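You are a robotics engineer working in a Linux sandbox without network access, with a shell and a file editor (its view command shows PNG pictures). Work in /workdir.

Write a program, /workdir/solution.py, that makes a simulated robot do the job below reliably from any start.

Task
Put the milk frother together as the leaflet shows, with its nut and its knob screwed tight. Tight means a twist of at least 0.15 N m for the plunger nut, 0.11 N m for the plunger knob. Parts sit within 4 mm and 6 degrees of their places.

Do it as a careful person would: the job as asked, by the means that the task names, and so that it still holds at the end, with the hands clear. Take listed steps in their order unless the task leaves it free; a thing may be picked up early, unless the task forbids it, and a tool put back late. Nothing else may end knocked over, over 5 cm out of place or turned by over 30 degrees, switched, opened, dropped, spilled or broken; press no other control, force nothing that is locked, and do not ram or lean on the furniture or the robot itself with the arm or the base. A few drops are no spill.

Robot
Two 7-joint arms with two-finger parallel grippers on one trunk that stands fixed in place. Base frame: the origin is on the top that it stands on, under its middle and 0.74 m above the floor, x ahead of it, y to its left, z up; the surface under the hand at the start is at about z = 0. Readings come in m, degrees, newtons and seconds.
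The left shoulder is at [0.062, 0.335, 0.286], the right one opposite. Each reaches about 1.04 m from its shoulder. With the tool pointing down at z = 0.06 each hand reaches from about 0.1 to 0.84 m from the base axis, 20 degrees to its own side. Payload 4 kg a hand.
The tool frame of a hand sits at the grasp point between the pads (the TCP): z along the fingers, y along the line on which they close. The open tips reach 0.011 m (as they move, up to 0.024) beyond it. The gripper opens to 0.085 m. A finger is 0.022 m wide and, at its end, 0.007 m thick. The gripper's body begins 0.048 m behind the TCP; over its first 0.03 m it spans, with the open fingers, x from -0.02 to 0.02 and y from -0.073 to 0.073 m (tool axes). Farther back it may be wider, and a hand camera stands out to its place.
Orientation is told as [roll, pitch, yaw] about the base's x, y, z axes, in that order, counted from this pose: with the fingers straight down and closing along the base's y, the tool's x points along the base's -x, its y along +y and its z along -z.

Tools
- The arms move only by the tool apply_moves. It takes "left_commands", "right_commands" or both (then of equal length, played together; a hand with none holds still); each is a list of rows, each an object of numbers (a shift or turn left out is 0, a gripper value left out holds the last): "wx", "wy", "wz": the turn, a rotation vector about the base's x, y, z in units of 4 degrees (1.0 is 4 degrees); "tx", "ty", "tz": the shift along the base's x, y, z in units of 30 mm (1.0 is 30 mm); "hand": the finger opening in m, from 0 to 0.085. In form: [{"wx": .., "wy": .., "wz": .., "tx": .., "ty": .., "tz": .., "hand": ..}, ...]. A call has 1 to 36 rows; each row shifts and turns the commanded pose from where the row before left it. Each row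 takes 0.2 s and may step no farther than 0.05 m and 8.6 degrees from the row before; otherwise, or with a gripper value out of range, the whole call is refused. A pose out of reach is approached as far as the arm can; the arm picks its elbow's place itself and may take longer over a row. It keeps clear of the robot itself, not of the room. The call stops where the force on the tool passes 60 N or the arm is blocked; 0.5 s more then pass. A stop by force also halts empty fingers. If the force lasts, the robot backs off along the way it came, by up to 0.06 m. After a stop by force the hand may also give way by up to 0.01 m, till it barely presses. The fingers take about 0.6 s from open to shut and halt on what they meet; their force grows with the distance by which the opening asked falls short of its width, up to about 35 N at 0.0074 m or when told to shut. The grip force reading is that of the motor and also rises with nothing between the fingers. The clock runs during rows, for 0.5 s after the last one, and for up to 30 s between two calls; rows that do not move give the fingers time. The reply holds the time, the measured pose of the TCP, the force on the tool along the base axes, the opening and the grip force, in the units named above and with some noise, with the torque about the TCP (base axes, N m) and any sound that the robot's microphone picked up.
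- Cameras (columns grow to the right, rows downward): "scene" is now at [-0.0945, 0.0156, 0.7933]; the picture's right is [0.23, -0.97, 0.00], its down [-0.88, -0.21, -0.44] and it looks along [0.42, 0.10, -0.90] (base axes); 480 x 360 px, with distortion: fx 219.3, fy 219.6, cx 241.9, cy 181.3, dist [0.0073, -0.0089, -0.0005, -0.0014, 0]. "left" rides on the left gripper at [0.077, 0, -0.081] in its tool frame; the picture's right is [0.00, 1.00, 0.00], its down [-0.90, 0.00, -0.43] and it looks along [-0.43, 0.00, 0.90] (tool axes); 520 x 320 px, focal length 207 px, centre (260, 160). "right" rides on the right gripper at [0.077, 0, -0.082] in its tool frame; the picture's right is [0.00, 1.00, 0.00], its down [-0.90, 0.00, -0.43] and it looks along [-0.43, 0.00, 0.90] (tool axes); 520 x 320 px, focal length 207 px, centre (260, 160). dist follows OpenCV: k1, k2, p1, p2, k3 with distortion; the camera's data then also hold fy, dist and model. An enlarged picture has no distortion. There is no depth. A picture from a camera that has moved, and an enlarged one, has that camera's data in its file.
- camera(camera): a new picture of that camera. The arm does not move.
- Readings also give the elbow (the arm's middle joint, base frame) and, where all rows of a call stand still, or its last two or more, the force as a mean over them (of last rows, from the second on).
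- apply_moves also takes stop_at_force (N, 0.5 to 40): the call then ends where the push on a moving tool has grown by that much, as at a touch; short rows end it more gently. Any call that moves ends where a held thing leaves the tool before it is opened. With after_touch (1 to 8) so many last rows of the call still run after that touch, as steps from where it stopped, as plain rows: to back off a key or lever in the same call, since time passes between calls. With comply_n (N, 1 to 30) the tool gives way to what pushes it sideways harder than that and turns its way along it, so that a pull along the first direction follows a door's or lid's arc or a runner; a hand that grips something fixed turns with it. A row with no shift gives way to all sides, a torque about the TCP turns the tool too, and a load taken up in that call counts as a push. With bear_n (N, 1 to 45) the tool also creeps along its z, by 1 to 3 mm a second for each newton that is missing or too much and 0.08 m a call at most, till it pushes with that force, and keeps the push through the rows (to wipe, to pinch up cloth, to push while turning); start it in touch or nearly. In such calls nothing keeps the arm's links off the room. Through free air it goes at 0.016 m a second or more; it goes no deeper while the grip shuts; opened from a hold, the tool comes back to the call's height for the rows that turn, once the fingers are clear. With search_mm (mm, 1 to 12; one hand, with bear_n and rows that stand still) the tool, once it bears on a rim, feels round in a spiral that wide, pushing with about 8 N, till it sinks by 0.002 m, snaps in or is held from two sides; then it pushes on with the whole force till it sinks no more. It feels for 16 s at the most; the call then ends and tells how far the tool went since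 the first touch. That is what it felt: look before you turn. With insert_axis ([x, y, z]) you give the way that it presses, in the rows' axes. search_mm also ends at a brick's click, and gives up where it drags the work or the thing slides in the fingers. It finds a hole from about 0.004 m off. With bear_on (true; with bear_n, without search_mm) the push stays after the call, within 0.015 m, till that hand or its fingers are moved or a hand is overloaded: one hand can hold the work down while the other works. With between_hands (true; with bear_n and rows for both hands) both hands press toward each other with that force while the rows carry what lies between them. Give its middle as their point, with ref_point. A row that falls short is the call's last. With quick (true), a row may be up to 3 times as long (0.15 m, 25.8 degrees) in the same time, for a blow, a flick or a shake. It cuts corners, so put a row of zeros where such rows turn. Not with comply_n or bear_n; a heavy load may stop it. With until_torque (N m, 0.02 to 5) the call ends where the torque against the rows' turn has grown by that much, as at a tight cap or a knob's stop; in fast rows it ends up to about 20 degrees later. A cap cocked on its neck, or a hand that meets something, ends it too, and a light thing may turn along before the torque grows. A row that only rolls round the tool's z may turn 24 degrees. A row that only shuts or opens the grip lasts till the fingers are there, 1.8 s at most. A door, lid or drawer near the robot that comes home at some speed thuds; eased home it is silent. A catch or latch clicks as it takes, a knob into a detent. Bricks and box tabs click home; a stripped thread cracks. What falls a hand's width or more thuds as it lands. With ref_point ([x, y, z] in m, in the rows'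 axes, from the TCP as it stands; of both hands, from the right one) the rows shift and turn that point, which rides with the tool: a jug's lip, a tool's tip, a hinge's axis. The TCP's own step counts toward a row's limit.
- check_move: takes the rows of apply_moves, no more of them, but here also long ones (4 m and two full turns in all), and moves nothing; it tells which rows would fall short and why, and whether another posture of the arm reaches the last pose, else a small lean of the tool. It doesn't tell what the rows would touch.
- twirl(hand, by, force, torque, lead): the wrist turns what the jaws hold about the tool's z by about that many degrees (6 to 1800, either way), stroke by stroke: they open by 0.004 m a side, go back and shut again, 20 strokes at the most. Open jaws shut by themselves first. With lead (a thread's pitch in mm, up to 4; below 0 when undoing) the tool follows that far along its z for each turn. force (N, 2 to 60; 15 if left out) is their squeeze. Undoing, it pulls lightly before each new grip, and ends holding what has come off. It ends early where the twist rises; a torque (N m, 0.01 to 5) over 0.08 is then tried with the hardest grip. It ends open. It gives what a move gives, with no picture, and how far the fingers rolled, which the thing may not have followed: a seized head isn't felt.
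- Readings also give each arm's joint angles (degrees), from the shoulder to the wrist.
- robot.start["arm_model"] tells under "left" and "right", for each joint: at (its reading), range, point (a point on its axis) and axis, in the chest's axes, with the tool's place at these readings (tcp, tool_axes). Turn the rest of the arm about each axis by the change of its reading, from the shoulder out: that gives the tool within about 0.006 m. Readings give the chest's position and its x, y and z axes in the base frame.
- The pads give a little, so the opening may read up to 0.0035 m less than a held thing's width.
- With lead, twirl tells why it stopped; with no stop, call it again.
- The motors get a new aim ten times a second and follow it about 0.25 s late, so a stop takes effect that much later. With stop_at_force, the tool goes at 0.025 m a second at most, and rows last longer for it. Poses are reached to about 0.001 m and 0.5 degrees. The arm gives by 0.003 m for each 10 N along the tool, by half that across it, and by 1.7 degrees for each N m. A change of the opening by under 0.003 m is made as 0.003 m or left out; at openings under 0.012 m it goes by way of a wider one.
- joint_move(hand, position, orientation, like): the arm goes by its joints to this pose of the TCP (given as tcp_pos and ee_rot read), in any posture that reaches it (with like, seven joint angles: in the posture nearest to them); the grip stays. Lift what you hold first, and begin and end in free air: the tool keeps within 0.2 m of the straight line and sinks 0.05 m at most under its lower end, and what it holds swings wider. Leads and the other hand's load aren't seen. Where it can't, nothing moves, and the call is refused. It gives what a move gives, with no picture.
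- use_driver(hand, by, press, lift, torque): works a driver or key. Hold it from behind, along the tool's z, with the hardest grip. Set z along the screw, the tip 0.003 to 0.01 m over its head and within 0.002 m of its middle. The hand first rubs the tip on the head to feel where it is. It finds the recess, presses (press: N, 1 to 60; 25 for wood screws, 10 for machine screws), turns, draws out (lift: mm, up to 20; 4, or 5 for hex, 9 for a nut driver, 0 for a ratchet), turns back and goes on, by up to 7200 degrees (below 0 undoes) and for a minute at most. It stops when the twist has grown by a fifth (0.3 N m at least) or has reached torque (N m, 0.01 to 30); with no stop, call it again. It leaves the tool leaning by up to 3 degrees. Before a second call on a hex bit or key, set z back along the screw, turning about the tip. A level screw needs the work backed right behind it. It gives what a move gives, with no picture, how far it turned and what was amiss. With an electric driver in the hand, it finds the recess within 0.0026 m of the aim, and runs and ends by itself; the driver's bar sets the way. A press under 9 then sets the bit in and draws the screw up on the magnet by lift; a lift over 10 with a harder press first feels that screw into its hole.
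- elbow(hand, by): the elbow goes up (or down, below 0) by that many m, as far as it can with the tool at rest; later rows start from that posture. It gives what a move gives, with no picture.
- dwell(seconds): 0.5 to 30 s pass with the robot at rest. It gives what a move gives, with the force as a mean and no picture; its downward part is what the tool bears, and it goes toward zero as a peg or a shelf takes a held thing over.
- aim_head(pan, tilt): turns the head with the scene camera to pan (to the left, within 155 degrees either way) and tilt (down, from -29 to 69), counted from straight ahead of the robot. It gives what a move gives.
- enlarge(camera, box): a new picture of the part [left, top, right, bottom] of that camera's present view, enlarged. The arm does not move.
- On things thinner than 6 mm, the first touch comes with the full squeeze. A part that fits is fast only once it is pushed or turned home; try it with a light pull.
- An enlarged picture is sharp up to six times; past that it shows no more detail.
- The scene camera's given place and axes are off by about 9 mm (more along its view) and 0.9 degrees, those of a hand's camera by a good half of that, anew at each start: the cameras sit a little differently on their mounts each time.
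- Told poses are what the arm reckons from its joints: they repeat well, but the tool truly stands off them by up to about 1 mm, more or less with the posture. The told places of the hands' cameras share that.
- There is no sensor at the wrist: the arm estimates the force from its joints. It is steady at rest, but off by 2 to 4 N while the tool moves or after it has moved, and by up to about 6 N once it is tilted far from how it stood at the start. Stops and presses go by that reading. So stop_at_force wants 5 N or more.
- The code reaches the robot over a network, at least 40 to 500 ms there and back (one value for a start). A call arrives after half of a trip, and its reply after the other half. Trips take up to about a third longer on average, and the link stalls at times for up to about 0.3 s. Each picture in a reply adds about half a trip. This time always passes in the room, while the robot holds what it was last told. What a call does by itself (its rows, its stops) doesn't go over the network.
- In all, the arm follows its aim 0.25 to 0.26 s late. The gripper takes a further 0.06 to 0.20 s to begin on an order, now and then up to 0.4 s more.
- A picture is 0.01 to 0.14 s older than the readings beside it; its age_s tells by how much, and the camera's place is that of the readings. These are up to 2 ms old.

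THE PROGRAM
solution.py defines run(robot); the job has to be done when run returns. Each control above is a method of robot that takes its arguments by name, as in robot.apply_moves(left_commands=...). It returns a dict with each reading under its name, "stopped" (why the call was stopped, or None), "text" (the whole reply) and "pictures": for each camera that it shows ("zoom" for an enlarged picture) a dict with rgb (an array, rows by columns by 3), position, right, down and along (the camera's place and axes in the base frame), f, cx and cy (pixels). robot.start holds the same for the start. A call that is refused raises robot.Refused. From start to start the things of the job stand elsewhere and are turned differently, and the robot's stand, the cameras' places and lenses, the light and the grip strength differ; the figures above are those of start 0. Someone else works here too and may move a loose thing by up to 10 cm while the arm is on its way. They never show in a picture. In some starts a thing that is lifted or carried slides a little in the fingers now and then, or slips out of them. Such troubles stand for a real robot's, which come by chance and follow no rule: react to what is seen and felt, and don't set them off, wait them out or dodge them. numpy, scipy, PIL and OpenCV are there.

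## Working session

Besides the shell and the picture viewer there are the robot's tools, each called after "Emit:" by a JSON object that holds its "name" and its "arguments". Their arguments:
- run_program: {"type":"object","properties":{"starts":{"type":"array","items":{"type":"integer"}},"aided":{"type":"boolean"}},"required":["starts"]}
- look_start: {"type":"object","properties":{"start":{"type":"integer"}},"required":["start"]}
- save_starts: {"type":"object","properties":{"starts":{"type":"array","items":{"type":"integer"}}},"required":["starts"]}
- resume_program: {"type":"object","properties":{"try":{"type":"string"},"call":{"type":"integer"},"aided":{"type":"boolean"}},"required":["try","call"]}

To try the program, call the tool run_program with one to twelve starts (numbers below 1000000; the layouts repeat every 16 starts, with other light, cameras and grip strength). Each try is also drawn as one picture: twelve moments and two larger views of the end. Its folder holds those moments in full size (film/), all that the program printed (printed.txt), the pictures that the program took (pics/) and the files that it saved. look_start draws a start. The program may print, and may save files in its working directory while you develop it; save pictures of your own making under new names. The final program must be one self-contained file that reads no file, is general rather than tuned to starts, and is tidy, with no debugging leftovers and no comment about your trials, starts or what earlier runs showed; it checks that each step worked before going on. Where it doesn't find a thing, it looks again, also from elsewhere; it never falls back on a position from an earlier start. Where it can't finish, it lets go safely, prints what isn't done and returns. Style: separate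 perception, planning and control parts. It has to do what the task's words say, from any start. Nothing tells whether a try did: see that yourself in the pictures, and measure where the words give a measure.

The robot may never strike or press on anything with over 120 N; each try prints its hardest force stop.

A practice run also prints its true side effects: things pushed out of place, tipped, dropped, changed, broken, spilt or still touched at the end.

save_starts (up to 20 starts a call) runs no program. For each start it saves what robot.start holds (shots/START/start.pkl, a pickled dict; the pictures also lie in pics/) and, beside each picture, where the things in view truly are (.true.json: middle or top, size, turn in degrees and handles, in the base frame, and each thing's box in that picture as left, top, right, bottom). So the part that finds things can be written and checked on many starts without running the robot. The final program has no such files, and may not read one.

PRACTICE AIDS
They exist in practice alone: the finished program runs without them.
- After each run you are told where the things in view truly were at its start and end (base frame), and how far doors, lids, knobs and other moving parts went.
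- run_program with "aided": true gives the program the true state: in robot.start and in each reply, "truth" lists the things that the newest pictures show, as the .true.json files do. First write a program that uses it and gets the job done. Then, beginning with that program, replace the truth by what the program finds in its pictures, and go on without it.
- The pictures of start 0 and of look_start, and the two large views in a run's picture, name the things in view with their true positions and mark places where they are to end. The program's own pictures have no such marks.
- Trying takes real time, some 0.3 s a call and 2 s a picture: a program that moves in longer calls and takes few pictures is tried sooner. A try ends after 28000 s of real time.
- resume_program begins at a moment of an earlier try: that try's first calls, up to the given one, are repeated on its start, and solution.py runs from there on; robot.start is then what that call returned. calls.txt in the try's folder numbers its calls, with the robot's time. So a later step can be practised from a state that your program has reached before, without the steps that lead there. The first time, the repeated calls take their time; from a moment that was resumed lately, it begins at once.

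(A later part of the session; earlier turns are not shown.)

```bash
cd /workdir; cat src/d_planning.py
```

```text
# ======================================================================================
# Planning
# ======================================================================================

SIDES = ('left', 'right')
FINGERTIP = 0.024           # beyond the TCP, with the fingers nearly shut
PAD_HALF_WIDTH = 0.011
FINGER_ROOM = 0.02          # how much wider than a part the fingers open
READY = 0.085               # how far back from a part the hand looks at it
ROD_IN_VIEW = (0.035, 0.04, 0.11)       # where, in the tool frame, no held part hides the rod's tip
WRENCH_SLOPE, WRENCH_TURN = 32.0, 25.0  # of the hand that takes the nut from the side
WRIST_END = 162.0           # strokes of the wrist go from minus this to plus this
TRAVEL_HEIGHT = 0.24
CEILING = 0.775             # shelves may hang above this
JOINT_SPEED = 17.0
IMPOSSIBLE = 500.0          # plans are costed in seconds; this much rules one out
MAST = [(0, 0, 0.02, 0.06), (0, 0, 0.06, 0.055)] + [
    (-0.125 * (z - 0.1), 0, z, 0.035) for z in np.arange(0.1, 0.85, 0.04)]


def hand_balls(opening):
    """Balls (x, y, z, radius in the tool frame) that fill the hand and wrist."""
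    y = opening / 2
    tips = [(x, s * (y + 0.005), 0.016, 0.008) for x in (-0.004, 0.004) for s in (-1, 1)]
    fingers = [(0, s * (y + out), z, radius) for s in (-1, 1)
               for out, z, radius in ((0.007, -0.002, 0.012), (0.016, -0.025, 0.017))]
    body = [(0, across, -0.062, 0.022) for across in (-0.052, -0.026, 0, 0.026, 0.052)]
    camera = [(0.078, 0, -0.092, 0.024)] + [(0.055, s, -0.15, 0.024) for s in (-0.025, 0.025)]
    wrist = [(0, 0, -z, radius) for z, radius in ((0.108, 0.042), (0.15, 0.048), (0.19, 0.048), (0.23, 0.048),
                                                  (0.27, 0.058), (0.31, 0.058))]
    return np.array(tips + fingers + body + camera + wrist)


def rolling(balls):
    """Balls that cover these at any roll of the tool."""
    off_axis = balls[length(balls[:, :2]) > 0.04]
    return np.concatenate([balls] + [balls_at(pose(0 * UP, rotation(roll * UP)), off_axis) for roll in range(60, 360, 60)])


def held_balls(name, grasp):
    """The hand's balls, and small ones on the outside of a part that has this pose in the tool frame."""
    points = [radius * heading(bearing) + height * UP
              for radius, bottom, top in PARTS[name].drums for height in np.arange(bottom, top, 0.05)
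              for bearing in np.arange(0, 360, 45 if radius > 0.02 else 120)]
    return np.r_[hand_balls(PARTS[name].width), np.c_[carry(grasp, points), np.full(len(points), 0.002)]]


def balls_at(poses, balls):
    centres = carry(poses, balls[:, :3])
    return np.concatenate([centres, np.broadcast_to(balls[:, 3:], centres.shape[:-1] + (1,))], -1)


def gap(balls, others):
    """Least distance between two sets of balls."""
    a, b = balls[..., :, None, :], others[..., None, :, :]
    return (length(a[..., :3] - b[..., :3]) - a[..., 3] - b[..., 3]).min((-1, -2))


def shortfall(room, wanted, least=0.0):
    """The cost of having less room than is wanted."""
    share = np.clip((wanted - room) / (wanted - least), 0, None)
    return 20 * share ** 2 + IMPOSSIBLE * (share > 1)


def outside_box(excess):
    """Signed distance to a box or drum, from how far a point is beyond each pair of its faces."""
    return length(np.maximum(excess, 0)) + np.minimum(excess.max(-1), 0)


class Chain:
    """The kinematics of one arm."""

    def __init__(self, start, side):
        model = start['arm_model'][side]
        chest = pose(start['chest position'], np.array(start['chest axes']).T)
        self.at, self.limits = np.array(model['at']), np.array(model['range'])
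        self.points = carry(chest, model['point'])
        self.axes = unit(model['axis']) @ chest[:3, :3].T
        self.tool = chest @ pose(model['tcp'], np.array(model['tool_axes']).T)
        self.foot = self.points[0] * FLAT
        self.column = np.array([(*self.foot[:2], z, 0.055) for z in np.linspace(0.03, self.points[1, 2], 7)])

    def forward(self, joints):
        """Tool poses, joint places and joint axes for these joint angles."""
        spins = rotation((joints - self.at)[..., None] * self.axes)
        steps = pose(self.points - (spins @ self.points[..., None])[..., 0], spins)
        link, points, directions = np.eye(4), [], []
        for index in range(7):
            link = link @ steps[..., index, :, :]
            points.append(link[..., :3, :3] @ self.points[index] + origin(link))
            directions.append(link[..., :3, :3] @ self.axes[index])
        return link @ self.tool, np.stack(points, -2), np.stack(directions, -2)

    def inverse(self, targets, joints, rounds, moving=1.0):
        """The least change of the moving joints that reaches the targets, and whether it does."""
        for _ in range(rounds):
            tools, points, directions = self.forward(joints)
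            miss = np.concatenate([origin(targets) - origin(tools),
                                   0.3 * np.radians(turn_between(tools, targets))], -1)
            sweep = np.cross(directions, origin(tools)[..., None, :] - points)
            effect = np.swapaxes(np.concatenate([sweep, 0.3 * directions], -1), -1, -2) * moving
            back = np.swapaxes(effect, -1, -2)
            step = (back @ np.linalg.solve(effect @ back + 1e-4 * np.eye(6), miss[..., None]))[..., 0]
            joints = joints + np.degrees(step) / np.maximum(1, 2 * np.abs(step).max(-1, keepdims=True))
        return joints, length(miss) < 0.002

    def postures(self, targets, swivels, present):
        """Postures that reach the targets, elbow up or like the present one, each with its target's index."""
        wrists = origin(backed(targets, 0.31)) - self.foot
        bearings = np.degrees(np.arctan2(wrists[:, 1], wrists[:, 0])) * self.axes[0, 2]
        seeds = np.array([(-swivel, 20, swivel, 100, 0, bend, roll)
                          for swivel in swivels for bend in (60, -50) for roll in (-90, 90)], float)
        index = np.repeat(np.arange(len(targets)), len(seeds))
        joints = np.tile(seeds, (len(targets), 1))
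        joints[:, 0] += bearings[index]
        if abs(present[2]) > 20:
            index, joints = np.r_[index, :len(targets)], np.r_[joints, [present] * len(targets)]
        joints, reached = self.inverse(targets[index], joints, 20, np.array([1, 1, 0, 1, 1, 1, 1]))
        joints = (joints + 180) % 360 - 180
        good = reached & (self.slack(joints) > 0) & (np.abs(joints[:, 0]) < 150)
        _, first = np.unique(np.c_[index, np.round(joints / 5)][good], axis=0, return_index=True)
        return joints[good][first], index[good][first]

    def follow(self, routes, joints):
        """The postures that the arm goes through along each route, and whether it gets through."""
        path, through = [], True
        for stage in range(routes.shape[-3]):
            joints, reached = self.inverse(routes[..., stage, :, :], joints, 3)
            path.append(joints)
            through = through & reached
        return np.stack(path, -2), through

    def wrist(self, joints):
        """The last joint's angle, counted about the tool's z."""
        return joints[..., 6] * np.sign(dot(self.axes[6], self.tool[:3, 2]))

    def strokes(self, tool, joints):
        """The postures that the arm goes through as its wrist turns a downward tool from end to end."""
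        joints = self.inverse(tool, joints, 10)[0]
        turns = np.linspace(0, self.wrist(joints) + np.array([-WRIST_END, WRIST_END]), 20).T
        return self.follow(turned(tool, turns[..., None] * UP, origin(tool)), np.stack([joints] * 2))[0].reshape(-1, 7)

    def slack(self, joints):
        """Degrees left to the nearest joint limit, straight elbow or straight wrist."""
        limits = np.minimum(joints - self.limits[:, 0], self.limits[:, 1] - joints).min(-1)
        return np.minimum(limits, np.minimum(joints[..., 3] - 12, np.abs(joints[..., 5]) - 8))

    def balls(self, joints, hand):
        """Balls that fill the hand, the forearm and the upper arm."""
        tools, points, _ = self.forward(joints)
        shoulder, elbow, wrist = points[..., 1, :], points[..., 3, :], points[..., 5, :]
        links = [end + share * (elbow - end) for end in (wrist, shoulder) for share in np.linspace(0.15, 1, 6)]
        links = np.stack(links, -2)
        links = np.concatenate([links, np.full(links.shape[:-1] + (1,), 0.055)], -1)
        return np.concatenate([balls_at(tools, hand), links], -2)


class Scene:
    """What is known of the table: the loose things, the board and the big things at the back."""

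    def __init__(self):
        self.things = {}
        self.board = self.backdrop = self.walls = None

    def lay_out(self, board, backdrop, robot):
        """No wall stands between the bare stretches of the table and the robot's balls."""
        self.board, self.backdrop = board, backdrop
        beside = robot[:, None, :3] + (robot[:, None, 3:] + 0.06) * heading(np.arange(0, 360, 45))
        self.walls = ConvexHull(np.r_[backdrop.bare, beside.reshape(-1, 3)][:, :2]).equations

    def off_board(self, points):
        """Signed distance to the board's outline, positive beside it."""
        local = (points - origin(self.board.place)) @ self.board.place[:3, :2]
        return outside_box(np.abs(local) - self.board.half_size)

    def ground(self, points):
        return BOARD_TOP * (self.off_board(points) < 0)

    def room_to_things(self, balls, ignore=()):
        points, room = balls[..., :3], np.ones(balls.shape[:-1])
        for name, place in self.things.items():
            if name in ignore:
                continue
            drums = [(0, *drum) for drum in PARTS[name].drums] + [HANDLE] * (name == JUG)
            local = (points - origin(place)) @ place[:3, :3]
            for offset, radius, bottom, top in drums:
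                excess = np.stack([np.hypot(local[..., 0] - offset, local[..., 1]) - radius,
                                   np.abs(local[..., 2] - (bottom + top) / 2) - (top - bottom) / 2], -1)
                room = np.minimum(room, outside_box(excess))
        return (room - balls[..., 3]).min(-1)

    def room_to_backdrop(self, balls):
        """The leaflet, and whatever else hides much of the table, is taken to lean back from its foot."""
        height = balls[..., 2]
        room = np.maximum(0.49 * height - 0.87 * self.backdrop.depth(balls), height - 0.28)
        return (room - 1.4 * balls[..., 3]).min(-1)

    def room_to_walls(self, balls):
        return -(balls[..., :2] @ self.walls[:, :2].T + self.walls[:, 2] + balls[..., 3:]).max((-1, -2))

    def risk(self, balls, ignore=()):
        """The cost of passing through these sets of balls, one path for each leading index."""
        bulk = balls[..., balls.reshape(-1, *balls.shape[-2:])[0, :, 3] > 0.01, :]
        cost = shortfall(self.room_to_things(balls, ignore).min(-1), 0.02, -0.002)
        cost += shortfall((bulk[..., 2] - bulk[..., 3] - self.ground(bulk[..., :3])).min((-1, -2)), 0.008, -0.004)
        cost += shortfall(CEILING - (bulk[..., 2] + bulk[..., 3]).max((-1, -2)), 0.012)
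        cost += shortfall(self.room_to_backdrop(bulk).min(-1), 0.03, -0.015)
        cost += shortfall(gap(balls, np.array(MAST)).min(-1), 0.03, -0.005)
        return cost + shortfall(self.room_to_walls(bulk).min(-1), 0.055, 0.02)


def spun_round(tools, pivots, step=15):
    """Tool poses at every turn about the vertical through their pivots, along a new first axis."""
    turns = np.arange(0, 360, step)[:, None] * UP
    return turned(tools, turns.reshape(-1, *(1,) * (tools.ndim - 2), 3), pivots)


def aimed(tools, point, spot):
    """Tool poses shifted so that the point lies at that spot of the tool's frame."""
    return shifted(tools, point - carry(tools, [spot])[..., 0, :])


def raised(tools, name=None):
    """Tool poses lifted to where the hand, with that part in it, passes over everything."""
    height = TRAVEL_HEIGHT + 0.07 * (name in (PLUNGER, LOADED))
    return shifted(tools, np.maximum(height - origin(tools)[..., 2:], 0) * UP)


def total_cost(plans):
    return sum(plan.cost for plan in plans)


def grasps(part, place, floor):
    """Tool poses that take a part across its axis, how far each leans from it, and how shallow it is."""
    axis = place[:3, 2]
    level = np.cross(UP, axis) if abs(axis[2]) < 0.9999 else np.array([0.0, 1.0, 0.0])
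    facing = axes(-axis, np.cross(axis, level))
    spin, lean = (grid.ravel() for grid in np.meshgrid(np.arange(0, 360, 15), np.arange(-180, 180, 5)))
    frames = facing @ rotation(spin[:, None] * UP) @ rotation(lean[:, None] * [0, 1, 0])
    x, y, z = np.moveaxis(frames, -1, 0)
    lean = np.minimum(np.abs(lean), 180 - np.abs(lean)) if part.reversible else np.abs(lean)

    # A slanted pad takes the part nearer to its low corner, which stays off the floor or the disc.
    centre = origin(place) + part.grip * axis
    normal, depth = (axis, part.grip - part.disc) if part.disc else (UP, centre[2] - floor - 0.0005)
    aside = np.clip(0.012 * (x @ normal), -0.006, 0.006)
    sag = (PAD_HALF_WIDTH - np.abs(aside)) * np.abs(x @ normal) + (part.width / 2 + 0.012) * np.abs(y @ normal)
    reach = np.minimum(np.maximum(part.reach, 0.0001 * lean),
                       (depth - 0.001 - sag) / np.maximum(-z @ normal, 0.1))
    tools = pose(centre + aside[:, None] * x + (reach - FINGERTIP)[:, None] * z, frames)
    usable = (angle(z, -UP) < 68) & (reach > -0.0006) & ((lean > 15) | (lean % 10 == 0))
    if part.disc:
        usable &= lean <= 35
    return tools[usable], lean[usable], np.maximum(part.reach - reach, 0)[usable]


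@dataclass
class Plan:
    side: str
    stations: np.ndarray    # the poses that the tool goes through
    joints: np.ndarray      # the posture at the first of them
    via: np.ndarray         # a posture on the way there, or None
    swept: np.ndarray       # balls that cover the arm on its way there and along the route
    cost: float


class Planner:
    """Chooses where and how the arms go, from their present postures."""

    def __init__(self, scene, arms):
        self.scene, self.arms = scene, arms

    def other(self, side):
        return self.arms['left' if side == 'right' else 'right']

    def transfers(self, side, ends, hand, ignore, past):
        """Ways by the joints to each of these postures: straight, shoulder first and shoulder last.

        Returns, for each way, the posture halfway, the swept balls and the cost.
        """
        chain, joints, shoulder = self.arms[side].chain, self.arms[side].joints, np.arange(7) == 0
        vias = np.stack([(joints + ends) / 2, np.where(shoulder, ends, joints), np.where(shoulder, joints, ends)], 1)
        corners, share = vias[:, :, None], np.linspace(0.2, 1, 5)[:, None]
        legs = [joints + share * (corners - joints), corners + share * (ends[:, None, None] - corners)]
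        swept = chain.balls(np.concatenate(legs, 2), hand)
        costs = (self.scene.risk(swept, ignore) + [0, 6, 6]
                 + shortfall(self.scene.room_to_things(swept).min(-1), 0.025, 0.005)
                 + shortfall(gap(swept, self.other(side).chain.column).min(-1), 0.07, 0.04))
        return vias, swept, costs + (shortfall(gap(swept, self.other(side).balls()).min(-1), 0.05) if past else 0)

    def cheapest(self, sides, stations, costs, hand, ignore=(), swivels=(0,), extra=None, past=False):
        """The best of many routes, for one of these arms that goes by its joints to the route's start.

        `extra` adds costs by first postures and swept balls. With `past`, the other arm stays where it is.
        """
        stations = np.stack(np.broadcast_arrays(*stations)).reshape(len(stations), -1, 4, 4)
        if stations.shape[1] == 0:
            return None
        routes = route(*stations)
        balls = balls_at(routes, hand)
        costs = np.ravel(costs) + self.scene.risk(balls, ignore)
        plans = []
        for side in sides:
            chain, joints, column = self.arms[side].chain, self.arms[side].joints, self.other(side).chain.column
            rough = (costs + shortfall(gap(balls, chain.column).min(-1), 0.06, 0.025)
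                     + shortfall(gap(balls, column).min(-1), 0.09, 0.04))
            short = np.argsort(rough)[:min(150, np.sum(rough < IMPOSSIBLE))]
            starts, index = chain.postures(routes[short, 0], swivels, joints) if len(short) else ([], [])
            if not len(index):
                continue
            index = short[index]
            paths, through = chain.follow(routes[index], starts)
            swept = chain.balls(paths, hand)
            totals = (rough[index] + self.scene.risk(swept, ignore) + IMPOSSIBLE * ~through
                      + shortfall(gap(swept, column).min(-1), 0.07, 0.04)
                      + shortfall(chain.slack(paths).min(-1), 14, 2)
                      + np.abs(starts - joints).max(-1) / JOINT_SPEED + np.abs(starts[:, 2]) / 30
                      + (0 if extra is None else extra(starts, swept)))
            few = np.argsort(totals)[:24]
            vias, swings, tolls = self.transfers(side, starts[few], hand, ignore, past)
            rank, way = np.unravel_index(np.argmin(totals[few, None] + tolls), tolls.shape)
            best = few[rank]
            plans.append(Plan(side, stations[:, index[best]], starts[best], vias[rank, way] if way else None,
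                              np.r_[swings[rank, way], swept[best]].reshape(-1, 4), totals[best] + tolls[rank, way]))
        return min((plan for plan in plans if plan.cost < IMPOSSIBLE), key=lambda plan: plan.cost, default=None)

    def rest(self, side, avoid):
        """A place, high up and near the arm's own foot, where it waits clear of the given balls."""
        foot, hand = self.arms[side].chain.foot, hand_balls(self.arms[side].opening)
        places = np.array([foot + reach * heading(np.sign(foot[1]) * bearing) + height * UP
                           for bearing in (-50, -30, -10, 15, 35) for reach in (0.27, 0.36) for height in (0.3, 0.36)])
        return self.cheapest([side], [spun_round(pose(places, TOOL_DOWN), places, 60)], 0, hand, past=True,
                             extra=lambda _, swept: shortfall(gap(swept[:, -1], avoid), 0.13, 0.01))

    def look(self, sides, point, height):
        """A pose at that height from which the hand's camera looks down on a point."""
        tools = np.stack([aimed(pose(point, TOOL_DOWN), point, (ahead, 0, height - point[2]))
                          for ahead in (0.05, -0.02, -0.1)])
        return self.cheapest(sides, [spun_round(tools, point, 30)], np.tile([0, 1, 5], 12), hand_balls(0.085))

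    def calibration(self, side):
        """Poses from which the hand's camera sees the jug's rim from several sides and distances."""
        rim = origin(self.scene.things[JUG]) + RIM_HEIGHT * UP
        stations = [spun_round(aimed(pose(rim, rotation(yaw * UP) @ TOOL_DOWN), rim, spot), rim)
                    for yaw, *spot in ((0, 0.04, 0, 0.185), (30, 0.06, 0, 0.1), (80, 0.04, 0.07, 0.1),
                                       (130, 0.04, -0.07, 0.1), (170, 0.04, 0, 0.155))]
        return self.cheapest([side], stations, 0, hand_balls(0.085))

    def pick(self, sides, name, place):
        """Stations: above the part, ready to take it, at it."""
        part = PARTS[name]
        on_table = origin(place)[2] + lowest(part, place[:3, 2]) < BOARD_TOP / 2
        tools, lean, shallow = grasps(part, place, 0 if on_table else BOARD_TOP)
        ready, hand = backed(tools, READY), hand_balls(part.width + FINGER_ROOM)
        tips = balls_at(tools, hand[:4])
        over_edge = (tips[..., 2] - tips[..., 3] < BOARD_TOP) * np.clip(0.012 - self.scene.off_board(tips[..., :3]), 0, None)
        costs = lean / 3 + 1000 * shallow + 15 * (lean > part.lean) + 2000 * on_table * over_edge.max(-1)
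        return self.cheapest(sides, [raised(ready, name), ready, tools], costs, hand,
                             (name, PLUNGER) if name == LOADED else (name,))

    def free_spots(self, reach=0.18):
        """Level places up to so far along the board, with how much room each has, the roomiest first."""
        spots = carry(self.scene.board.place, [(along, across, 0) for along in np.arange(-reach, reach + 0.01, 0.03)
                                               for across in (-0.06, 0, 0.06)])
        spots = spots[np.abs(self.scene.off_board(spots) - 0.01) > 0.048]
        spots[:, 2] = self.scene.ground(spots)
        room = self.scene.room_to_things(np.c_[spots + 0.005 * UP, np.zeros(len(spots))][:, None], (LOADED,))
        order = np.argsort(-room)
        return spots[order], room[order]

    def set_down(self, side, name, grasp, spots):
        """Stations: above a spot, the held part on it as upright as the hand allows, the hand drawn back."""
        part, tool = PARTS[name], np.linalg.inv(grasp)
        tilts = np.array([tilt for tilt in (0, 10, 20, 30, 60, 90) if tilt <= angle(tool[:3, 2], -UP)])
        frames = rotation(tilts[:, None] * unit(np.cross(UP, tool[:3, 2])))
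        places = pose(spots[:, None] - lowest(part, frames[..., 2])[:, None] * UP, frames)
        tools = spun_round(places @ tool, origin(places), 20)
        costs = tilts * (1 + (tilts > 25)) + IMPOSSIBLE * (angle(tools[..., :3, 2], -UP) > 66)
        return self.cheapest([side], [raised(tools, name), tools, raised(backed(tools, READY), name)], costs,
                             held_balls(name, grasp), (name,))

    def fitting(self, side, name, grasp):
        """Stations: where the camera sees past the held part to the jug, the part over its place, the part in it."""
        jug = origin(self.scene.things[JUG])
        if name in (PLUNGER, LOADED):
            mouth, spot, depth = jug + RIM_HEIGHT * UP, (0.05, 0.08, 0.2), RIM_HEIGHT - JUG_FLOOR
        else:
            mouth, spot, depth = jug + (JUG_FLOOR + ROD_LENGTH) * UP, ROD_IN_VIEW, 0.005 if name == KNOB else 0.06
        tools = spun_round(upright(mouth) @ np.linalg.inv(grasp), mouth)
        hand = held_balls(name, grasp)
        stations = [aimed(tools, mouth, spot), shifted(tools, 0.02 * UP), shifted(tools, -depth * UP)]
        if name == KNOB:
            return self.cheapest_for_strokes(side, stations, hand, (JUG, PLUNGER))
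        return self.cheapest([side], stations, 0, hand, (JUG, PLUNGER))

    def fitters(self, name):
        """The arms that get at the jug well with a part that they hold straight."""
        part = PARTS[name]
        grasp = pose((FINGERTIP - part.reach + part.grip) * UP, TOOL_DOWN)
        plans = [plan for plan in (self.fitting(side, name, grasp) for side in self.arms) if plan is not None]
        return [plan.side for plan in plans if plan.cost < min(plan.cost for plan in plans) + 20]

    def cheapest_for_strokes(self, side, stations, hand, ignore, past=False):
        """The best route for an arm whose wrist then goes to and fro, which also swings the elbow."""
        plan = self.cheapest([side], stations, 0, rolling(hand), ignore, past=past,
                             extra=lambda starts, _: np.abs(starts[:, 6]) / 8)
        if plan is None:
            return None
        chain = self.arms[side].chain
        swept = chain.balls(chain.strokes(plan.stations[-1], plan.joints), hand)
        cost = plan.cost + self.scene.risk(swept, ignore)
        return replace(plan, swept=np.r_[plan.swept, swept.reshape(-1, 4)], cost=cost) if cost < IMPOSSIBLE else None

    def twirl(self, side, foot, past=False):
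        """Stations for a hand that turns the rod from above: over it, at it."""
        tools = spun_round(pose(foot + (ROD_LENGTH - 0.004) * UP, TOOL_DOWN), foot, 60)
        return self.cheapest_for_strokes(side, [shifted(tools, 0.11 * UP), tools], hand_balls(0.02), (LOADED,), past)

    def wrench(self, top, foot):
        """Stations for the other hand, which comes from the side to the nut, turns it and leaves."""
        chain, hand = self.arms[top.side].chain, rolling(hand_balls(0.02))
        waiting, working = (chain.balls(chain.inverse(tool, top.joints, 10)[0], hand) for tool in top.stations)
        elbows = chain.balls(chain.strokes(top.stations[-1], top.joints)[4::5], hand[:0])
        working = np.r_[working, elbows.reshape(-1, 4)]

        def crowding(_, swept):
            low = swept[..., 0, 2] < 0.1
            return shortfall(np.where(low, gap(swept, working), gap(swept, waiting)).min(-1), 0.04, 0.015)

        nut = foot + (SEATS[NUT] + NUT_THREAD + PARTS[NUT].grip + 0.002) * UP
        level = axes(heading(0.0) * np.cos(np.radians(WRENCH_SLOPE)) - UP * np.sin(np.radians(WRENCH_SLOPE)), -UP)
        tools = spun_round(backed(pose(nut, level), FINGERTIP - 0.007), nut, 5)
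        ready, ends = backed(tools, 0.06), turned(tools, -WRENCH_TURN * UP, nut)
        stations = [raised(backed(tools, 0.13)), ready, tools, between(tools, ends, 2)[:, 0], ends, tools, ready]
        return self.cheapest([self.other(top.side).side], stations, 0, hand_balls(PARTS[NUT].width + FINGER_ROOM),
                             (LOADED,), (-50, -25, 0, 25, 50), crowding)

    def two_hands(self, foot):
        """Plans for a hand on the rod and a hand on the nut, with the plunger standing there."""
        tops = [self.twirl(side, foot) for side in self.arms]
        pairs = [(top, self.wrench(top, foot)) for top in tops if top is not None]
        return min((pair for pair in pairs if pair[1] is not None), key=total_cost, default=None)

    def workplace(self, place):
        """An arm to carry the plunger from that place, and a spot where both hands get at it well."""
        carriers = [side for side in self.arms if self.pick([side], LOADED, place) is not None]
        spots, room = self.free_spots(0.3)
        best, least = None, np.inf
        for spot in sorted(spots[room > 0.05], key=lambda spot: -spot[2]):
            pair = self.two_hands(spot)
            cost = np.inf if pair is None else total_cost(pair) + 10 * (spot[2] < BOARD_TOP)
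            carrier = self.pick(carriers, LOADED, upright(spot)) if cost < least else None
            if carrier is not None and cost + carrier.cost < least:
                best, least = (carrier.side, spot), cost + carrier.cost
            if least < 20:
                break
        if best is None:
            raise Trouble('there is no room to screw the nut down')
        return best
```

```bash
cd /workdir; cat src/e_control.py src/f_lookout.py
```

```text
# ======================================================================================
# Control
# ======================================================================================

ROWS_PER_CALL = 36
SHUT = 0.0
TOUCH = 6.0                 # the force that counts as a touch
STIFFNESS = 2400.0          # of the arm against a push from below, at most


class Link:
    """The robot, with its latest readings."""

    def __init__(self, robot):
        self.robot = robot
        self.readings = dict(robot.start)

    def call(self, control, **arguments):
        try:
            reply = getattr(self.robot, control)(**arguments)
        except self.robot.Refused as refusal:
            raise Trouble(f'{control} was refused: {refusal}') from None
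        self.readings.update(reply)
        return reply


class Camera:
    """A camera that rides on something whose pose is known."""

    def __init__(self, link, name, carrier):
        self.link, self.name, self.carrier = link, name, carrier
        self.whole = View(link.robot.start['pictures'][name])
        self.seat = np.linalg.inv(carrier()) @ self.whole.told
        self.mount = np.eye(4)          # its true pose in the frame of its told pose

    def look(self, point=None, span=None):
        """A new picture: the whole view, or enlarged to show a span of so many metres round a point."""
        size = self.whole.size
        middle, half = size / 2, size / 2
        if point is not None:
            local = carry(np.linalg.inv(self.carrier() @ self.seat @ self.mount), [point])[0]
            scale = self.whole.focal / max(local[2], 0.01)
            half = half * np.clip(scale * span / size[1], 1 / 6, 1)
            middle = np.clip(self.whole.centre + scale * local[:2], half, size - half)
        reply = self.link.call('enlarge', camera=self.name, box=np.r_[middle - half, middle + half].tolist())
        view = View(reply['pictures']['zoom'], self.mount)
        self.seat = np.linalg.inv(self.carrier()) @ view.told
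        return view


def rows_along(poses):
    """Rows for apply_moves that step from each pose to the next."""
    steps = np.c_[np.diff(origin(poses), axis=0) / 0.03, turn_between(poses[:-1], poses[1:]) / 4]
    return [dict(zip(('tx', 'ty', 'tz', 'wx', 'wy', 'wz'), map(float, step))) for step in steps]


class Arm:
    """One arm with its gripper and hand camera."""

    def __init__(self, link, side):
        self.link, self.side = link, side
        self.chain = Chain(link.readings, side)
        self.camera = Camera(link, side, lambda: self.pose)

    def reading(self, name):
        return np.array(self.link.readings[f'{self.side}_{name}'], float)

    @property
    def pose(self):
        turn = Rotation.from_euler('xyz', self.reading('ee_rot'), degrees=True).as_matrix()
        return pose(self.reading('tcp_pos'), turn @ TOOL_DOWN)

    @property
    def joints(self):
        return self.reading('joint angles')

    @property
    def opening(self):
        return float(self.reading('opening'))

    def balls(self):
        return self.chain.balls(self.joints, hand_balls(self.opening))

    def holds(self, name):
        return -0.0035 < self.opening - PARTS[name].width < 0.003

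    def upthrust(self):
        """The upward force on the tool at rest."""
        self.link.call('dwell', seconds=0.5)
        return float(self.reading('wrist_force')[2])

    def play(self, rows, **options):
        """Run the rows; tell why they were stopped, if they were."""
        for first in range(0, len(rows), ROWS_PER_CALL):
            commands = {f'{self.side}_commands': rows[first:first + ROWS_PER_CALL]}
            stopped = self.link.call('apply_moves', **commands, **options)['stopped']
            if stopped:
                return stopped
        return None

    def move(self, rows):
        stopped = self.play(rows)
        if stopped:
            raise Trouble(f'the {self.side} arm was stopped: {stopped}')

    def go(self, *stations, step=0.03, within=0.004):
        """Go in straight lines through free air, and take out what error is left."""
        for _ in range(3):
            self.move(rows_along(route(self.pose, *stations, step=step)) + [{}])
            stations = stations[-1:]
            error = length(origin(self.pose) - origin(stations[0]))
            if error < within:
                return
        if error > 0.004:
            raise Trouble(f'the {self.side} arm did not get there')

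    def settle(self, *stations):
        self.go(*stations, step=0.02, within=0.0003)

    def touch(self, target, step=0.0015):
        """Creep toward a pose; tell whether something was met on the way."""
        return self.play(rows_along(route(self.pose, target, step=step)) + [{}], stop_at_force=TOUCH) is not None

    def swing(self, joints, target):
        """Go by the joints to a pose, in the given posture."""
        if np.abs(joints - self.joints).max() < 10:
            self.go(target)
            return
        turn = Rotation.from_matrix(target[:3, :3] @ TOOL_DOWN).as_euler('xyz', degrees=True)
        try:
            stopped = self.link.call('joint_move', hand=self.side, position=origin(target).tolist(),
                                     orientation=turn.tolist(), like=joints.tolist())['stopped']
        except Trouble:
            if joints[5] * self.joints[5] < 0:
                raise
            self.go(*self.chain.forward(np.linspace(self.joints, joints, 12)[1:-1])[0], target)
            return
        if stopped:
            raise Trouble(f'the {self.side} arm was stopped: {stopped}')

    def grip(self, opening):
        self.move([{'hand': float(np.clip(opening, 0, 0.085))}])

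    def spin(self, degrees, rise=0.0, step=8.5):
        """Turn the tool anticlockwise about the vertical."""
        count = max(1, int(np.ceil(abs(degrees) / step)))
        self.move([{'wz': float(degrees / count / 4), 'tz': float(rise / count / 0.03)}] * count)

    def wind_to(self, wrist, rise=0.0):
        """Turn the downward tool until the last joint reads so much."""
        self.spin(self.chain.wrist(self.joints) - wrist, rise)

    def sink(self, depth):
        self.move([{'tz': -depth / 0.06}] * 2)

    @contextmanager
    def pressing(self, force, unloaded):
        """Bear down with that force, over what the tool reads when unloaded, for the length of the block."""
        depth = 0.0
        for _ in range(8):
            lacking = force - (self.upthrust() - unloaded)
            if lacking < 1 or depth > 0.02:
                break
            step = min(lacking / STIFFNESS, 0.005)
            self.sink(step)
            depth += step
        try:
            if lacking > 3:
                raise Trouble(f'the {self.side} hand found nothing firm to press on')
            yield
        finally:
            self.play([{'tz': depth / 0.06}] * 2)

    def withdraw(self):
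        """Let go, draw back along the fingers and rise."""
        if origin(self.pose)[2] < TRAVEL_HEIGHT - 0.01:
            self.grip(self.opening + 0.012)
            self.go(backed(self.pose, 0.06), raised(backed(self.pose, READY)))


class Rig:
    """Both arms and the head camera, in the scene."""

    def __init__(self, robot):
        self.link = Link(robot)
        self.arms = {side: Arm(self.link, side) for side in SIDES}
        self.head = Camera(self.link, 'scene', lambda: np.eye(4))
        self.scene = Scene()
        self.planner = Planner(self.scene, self.arms)

    def balls(self):
        return np.concatenate([MAST] + [np.r_[arm.chain.column, arm.balls()] for arm in self.arms.values()])

    def start(self, plan, task):
        """Go to the first station of a plan."""
        if plan is None:
            raise Trouble(f'no way was found to {task}')
        arm = self.arms[plan.side]
        if plan.via is not None:
            arm.swing(plan.via, arm.chain.forward(plan.via)[0])
        arm.swing(plan.joints, plan.stations[0])
        return arm

    def make_room(self, plan):
        """Get the other arm out of a plan's way; tell whether that can be done."""
        other = self.planner.other(plan.side)
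        if gap(other.balls(), plan.swept) > 0.07:
            return True
        rest = self.planner.rest(other.side, plan.swept)
        if rest is not None:
            self.start(rest, 'make room')
        return rest is not None

    def begin(self, plan, task):
        return self.start(plan if plan is not None and self.make_room(plan) else None, task)

    def retire(self):
        """Take both arms to their resting places."""
        for side in SIDES:
            rest = self.planner.rest(side, self.planner.other(side).balls())
            if rest is not None:
                self.start(rest, 'rest')


# ======================================================================================
# Looking: the cameras keep the scene up to date
# ======================================================================================

SURE, FAINT = 0.4, 0.22     # the share of a part's outline that a picture has to bear out, in the open and on the rod


class Lookout:
    def __init__(self, rig):
        self.rig, self.scene = rig, rig.scene
        self.leads = {name: [] for name in PARTS if name != LOADED}     # of loose parts: (score, middle)
        self.misses = []        # (name, place) where a close look found nothing
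        self.sides = []         # the arms whose cameras are calibrated
        self.lid_on = False

    def middle(self, name):
        return carry(self.scene.things[name], [PARTS[name].middle * UP])[0]

    def know(self, name, place):
        self.scene.things[name] = place
        self.leads[name] = [(1.0, self.middle(name))]

    def forget(self, name):
        """A part no longer lies on the table."""
        self.scene.things.pop(name, None)
        self.leads.pop(name, None)

    def doubt(self, name):
        """A part is not where it was thought to be."""
        middle = self.middle(name)
        self.misses.append((name, middle))
        self.leads[name] = [lead for lead in self.leads[name] if length(lead[1] - middle) > 0.02]
        del self.scene.things[name]
        self.follow_leads(name)

    def follow_leads(self, name):
        """Take a part to be where it was seen best."""
        if self.leads[name]:
            middle = max(self.leads[name], key=lambda lead: lead[0])[1]
            if name not in self.scene.things or length((middle - self.middle(name)) * FLAT) > 0.012:
                foot = middle * FLAT + self.scene.ground(middle) * UP
                self.scene.things[name] = upright(foot)

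    def in_sight(self, view, name, middle):
        """Whether neither the robot nor another thing stands between the camera and a part at that place."""
        line = np.c_[middle + np.linspace(0, 0.8, 50)[:, None] * (view.eye - middle), np.zeros(50)]
        return gap(line, self.rig.balls()) > 0 and (name == JUG or self.scene.room_to_things(line, (name,)) > 0)

    def glance(self, camera, point, span):
        """Look round a point for all the loose parts."""
        view = camera.look(point, span)
        grid = table_grid(point, 0.7 * span)
        for name, leads in self.leads.items():
            if name == JUG and self.lid_on:
                continue
            for index, (score, middle) in enumerate(leads):
                searched = np.abs(middle - point)[:2].max() < 0.7 * span - 0.05 and view.shows(middle)
                if searched and self.in_sight(view, name, middle):
                    leads[index] = (score / 2, middle)
            for score, middle in sightings(view, name, grid):
                score *= 1 if self.in_sight(view, name, middle) else 0.4
                score *= 0.3 ** sum(length(middle - miss) < 0.02 for missed, miss in self.misses if missed == name)
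                if self.scene.off_board(middle) < 0.25 and (name == JUG or self.scene.backdrop.depth(middle) < 0.02):
                    leads.append((score, middle))
            leads[:] = [lead for lead in leads if lead[0] > (0.04 if name == PLUNGER else 0.1)]
            self.follow_leads(name)

    def scan(self):
        for point in carry(self.scene.board.place, [(along, 0, 0) for along in (0, -0.27, 0.27)]):
            self.glance(self.rig.head, point, 0.45)

    def survey(self):
        """Find the board and the parts with the head's camera, turning the head where need be."""
        for pan in (None, 20, -20, 60, -60):
            if pan is not None:
                self.rig.link.call('aim_head', pan=pan, tilt=60)
            view = self.rig.head.look()
            try:
                board = Board(view)
            except Trouble:
                continue
            feet = [(*arm.chain.foot, 0.13) for arm in self.rig.arms.values()]
            self.scene.lay_out(board, Backdrop(view, board), np.r_[feet, self.rig.balls()])
            self.scan()
            return
        raise Trouble('the board is not in view')

    def visit(self, point, height=0.33):
        """Look at a place with whichever hand gets there best."""
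        plan = self.rig.planner.look(self.sides or SIDES, point, height)
        if plan is None or not self.rig.make_room(plan):
            return None
        arm = self.rig.start(plan, 'look round')
        self.glance(arm.camera, point, 0.35)
        return arm

    def well_seen(self, name):
        return any(score > PARTS[name].plain for score, _ in self.leads[name])

    def check_lead(self, name):
        """Go and look at the place where a part is thought to be."""
        arm = self.visit(self.middle(name) * FLAT)
        if name in self.scene.things and not self.well_seen(name):
            if arm is None or name == JUG:
                self.doubt(name)
            else:
                self.inspect(arm, name)

    def whereabouts(self, name):
        """Where a loose part is; while that is in doubt, the head and then the hands search the table."""
        if not self.well_seen(name):
            self.scan()
        places = [(0, 0), (0.25, 0), (-0.25, 0), (0, -0.2), (0.3, -0.2), (-0.3, -0.2), (0.42, 0.1), (-0.42, 0.1)]
        for point in carry(self.scene.board.place, np.c_[places, np.zeros(len(places))]):
            if name in self.scene.things and not self.well_seen(name):
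                self.check_lead(name)
            if self.well_seen(name):
                return self.scene.things[name]
            self.visit(point)
        self.misses = [miss for miss in self.misses if miss[0] != name]
        raise Trouble(f'the {name} is nowhere to be seen')

    def lose(self, name):
        """A part has left the hand for nobody knows where. The plunger may have dropped into the jug."""
        self.scene.things.pop(name, None)
        self.leads[name] = []
        if name in (PLUNGER, LOADED):
            self.scene.things.pop(PLUNGER, None)
            arm = self.visit(origin(self.scene.things[JUG]))
            with suppress(Trouble):
                if arm is not None:
                    self.see_jug(arm)
                    foot = self.see_rod_in_jug(arm)
                    self.forget(name)
                    self.scene.things[PLUNGER] = upright(foot)

    def inspect(self, arm, name):
        """Look closely at a loose part; tell whether it is there."""
        middle = self.middle(name)
        view = arm.camera.look(middle, 2 * PARTS[name].radius + 0.04)
        for seen in [view.slide(seen, middle[2]) for _, seen in sightings(view, name, table_grid(middle, 0.04))[:2]] + [middle]:
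            place, score = lying_place(view, name, seen)
            if score > SURE:
                self.know(name, place)
                return True
        self.doubt(name)
        return False

    def rim_middles(self, view, middle, reach):
        return [view.slide(seen, self.scene.ground(seen) + RIM_HEIGHT)
                for _, seen in sightings(view, JUG, table_grid(middle, reach))[:3]]

    def calibrate(self, side):
        """Find how a hand's camera truly sits, from five pictures of the jug's rim."""
        for _ in range(4):
            before = origin(self.whereabouts(JUG))
            plan = self.rig.planner.calibration(side)
            arm = self.rig.begin(plan, 'look at the jug')
            arm.grip(0.085)
            self.glance(arm.camera, before + 0.05 * UP, 0.3)
            shift = origin(self.whereabouts(JUG)) - before
            if length(shift) > 0.035 or length(origin(arm.pose) - origin(plan.stations[0])) > 0.01:
                continue
            rim, views, middles = before + shift + RIM_HEIGHT * UP, [], []
            for station in plan.stations:
                arm.go(shifted(station, shift))
                views.append(arm.camera.look(rim, 0.16))
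                middles.append((self.rim_middles(views[-1], rim, 0.07) + [rim])[0])
            mount, rim, share = fit_rim(views, middles, np.repeat([5, 0.6], 3))
            if share > 0.15:
                arm.camera.mount = mount
                for view in views:
                    view.camera = view.camera @ mount
                foot = rim - RIM_HEIGHT * UP
                self.know(JUG, pose(foot, rotation(handle_bearing(views, foot) * UP)))
                self.sides.append(side)
                return
        raise Trouble(f'the {side} camera did not get a good view of the jug')

    def correct_survey(self, jug):
        """Shift the board and the leaflet by what the head's camera was off at the jug."""
        shift = (origin(self.scene.things[JUG]) - jug) * FLAT
        if length(shift) < 0.035:
            self.scene.board.place = self.scene.backdrop.place = shifted(self.scene.board.place, shift)

    def see_jug(self, arm):
        """Look at the jug from close above; tell whether it stands near where it was thought to."""
        jug = self.scene.things[JUG]
        for span in (0.17, 0.4):
            view = arm.camera.look(origin(jug) + RIM_HEIGHT * UP, span)
            foot = self.jug_foot(view, origin(jug), span / 2)
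            if foot is not None:
                moved = length(foot - origin(jug)) > 0.01
                frame = rotation(handle_bearing([view], foot) * UP) if moved else jug[:3, :3]
                self.know(JUG, pose(foot, frame))
                if PLUNGER not in self.leads and PLUNGER in self.scene.things:
                    self.scene.things[PLUNGER] = shifted(self.scene.things[PLUNGER], foot - origin(jug))
                return not moved
        raise Trouble('the jug is not in view')

    def jug_foot(self, view, near, reach):
        """Where the jug stands, told by its rim or by the lid on it."""
        if self.lid_on:
            seat = (JUG_FLOOR + SEATS[LID]) * UP
            for _, seen in sightings(view, LID, table_grid(near, reach) + seat)[:3]:
                seen = view.slide(seen, self.scene.ground(seen) + seat[2] + PARTS[LID].middle)
                foot, score = standing_place([view], PARTS[LID], seen - PARTS[LID].middle * UP, 0.004, 0)
                if score > SURE:
                    return foot - seat
            return None
        rim = near + RIM_HEIGHT * UP
        for middle in self.rim_middles(view, rim, reach) + [rim]:
            _, middle, share = fit_rim([view], [middle], np.full(6, 0.001))
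            if share > 0.2:
                return middle - RIM_HEIGHT * UP
        return None

    def see_rod(self, arm, foot):
        """The foot of the plunger, told by its tip, when it stands near that place."""
        view = arm.camera.look(foot + ROD_LENGTH * UP, 0.03)
        foot, score = standing_place([view], ROD_END, foot, 0.005, 0)
        if score < SURE:
            raise Trouble('the tip of the rod is not in view')
        return foot

    def see_rod_in_jug(self, arm):
        foot = self.see_rod(arm, origin(self.scene.things[JUG]) + JUG_FLOOR * UP)
        self.scene.things[PLUNGER] = upright(foot)
        return foot

    def see_on_rod(self, arm, name, foot, height):
        """Whether a part sits at that height on the plunger in the jug."""
        part, jug = PARTS[name], origin(self.scene.things[JUG])
        view = arm.camera.look(foot + (height + part.middle) * UP, 2 * part.radius + 0.02)
        return standing_place([view], part, foot + height * UP, 0.002, 0, behind_wall(jug, view.eye))[1] > FAINT

    def see_from_side(self, arm, name, near, across, along):
        """Where a part on the rod is, for a hand that looks from the side."""
        part = PARTS[name]
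        view = arm.camera.look(near + part.middle * UP, 2 * part.radius + 0.01)
        seen, score = standing_place([view], part, near, across, along, behind_fingers(arm.pose, arm.opening, view.eye))
        if score < FAINT:
            raise Trouble(f'the {name} is not in view on the rod')
        return seen

    def nut_gap(self, arm, sieve):
        nut = self.see_from_side(arm, NUT, sieve + (SEATS[NUT] - SEATS[FINE] + NUT_THREAD / 2) * UP, 0.002, 0.004)
        return nut[2] - sieve[2] - (SEATS[NUT] - SEATS[FINE])

    def see_knob(self, arm):
        """Where the knob is on the rod, or None."""
        near = origin(self.scene.things[PLUNGER]) + (SEATS[KNOB] + 0.003) * UP
        view = arm.camera.look(near + PARTS[KNOB].middle * UP, 0.05)
        knob, score = standing_place([view], PARTS[KNOB], near, 0.001, 0.004)
        return knob if score > SURE else None

    def see_knob_round(self, arm, near):
        """The same from two sides, while the wrist goes back round the knob."""
        views = []
        for wrist in (0, -WRIST_END):
            arm.wind_to(wrist)
            views.append(arm.camera.look(near + PARTS[KNOB].middle * UP, 0.05))
        knob, score = standing_place(views, PARTS[KNOB], near, 0.002, 0.002)
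        return knob if score > SURE else None

    def see_grasp(self, arm, name, grasp):
        """The pose in the tool frame of a held part that had this one."""
        part, tool = PARTS[name], arm.pose
        if arm.holds(name):
            view = arm.camera.look(carry(tool @ grasp, [part.middle * UP])[0], 2 * part.radius + 0.02)
            place, score = held_place(view, part, tool @ grasp, tool, arm.opening)
            if score > SURE:
                return np.linalg.inv(tool) @ place
        raise Trouble(f'the {name} is not in the hand as it should be')
```

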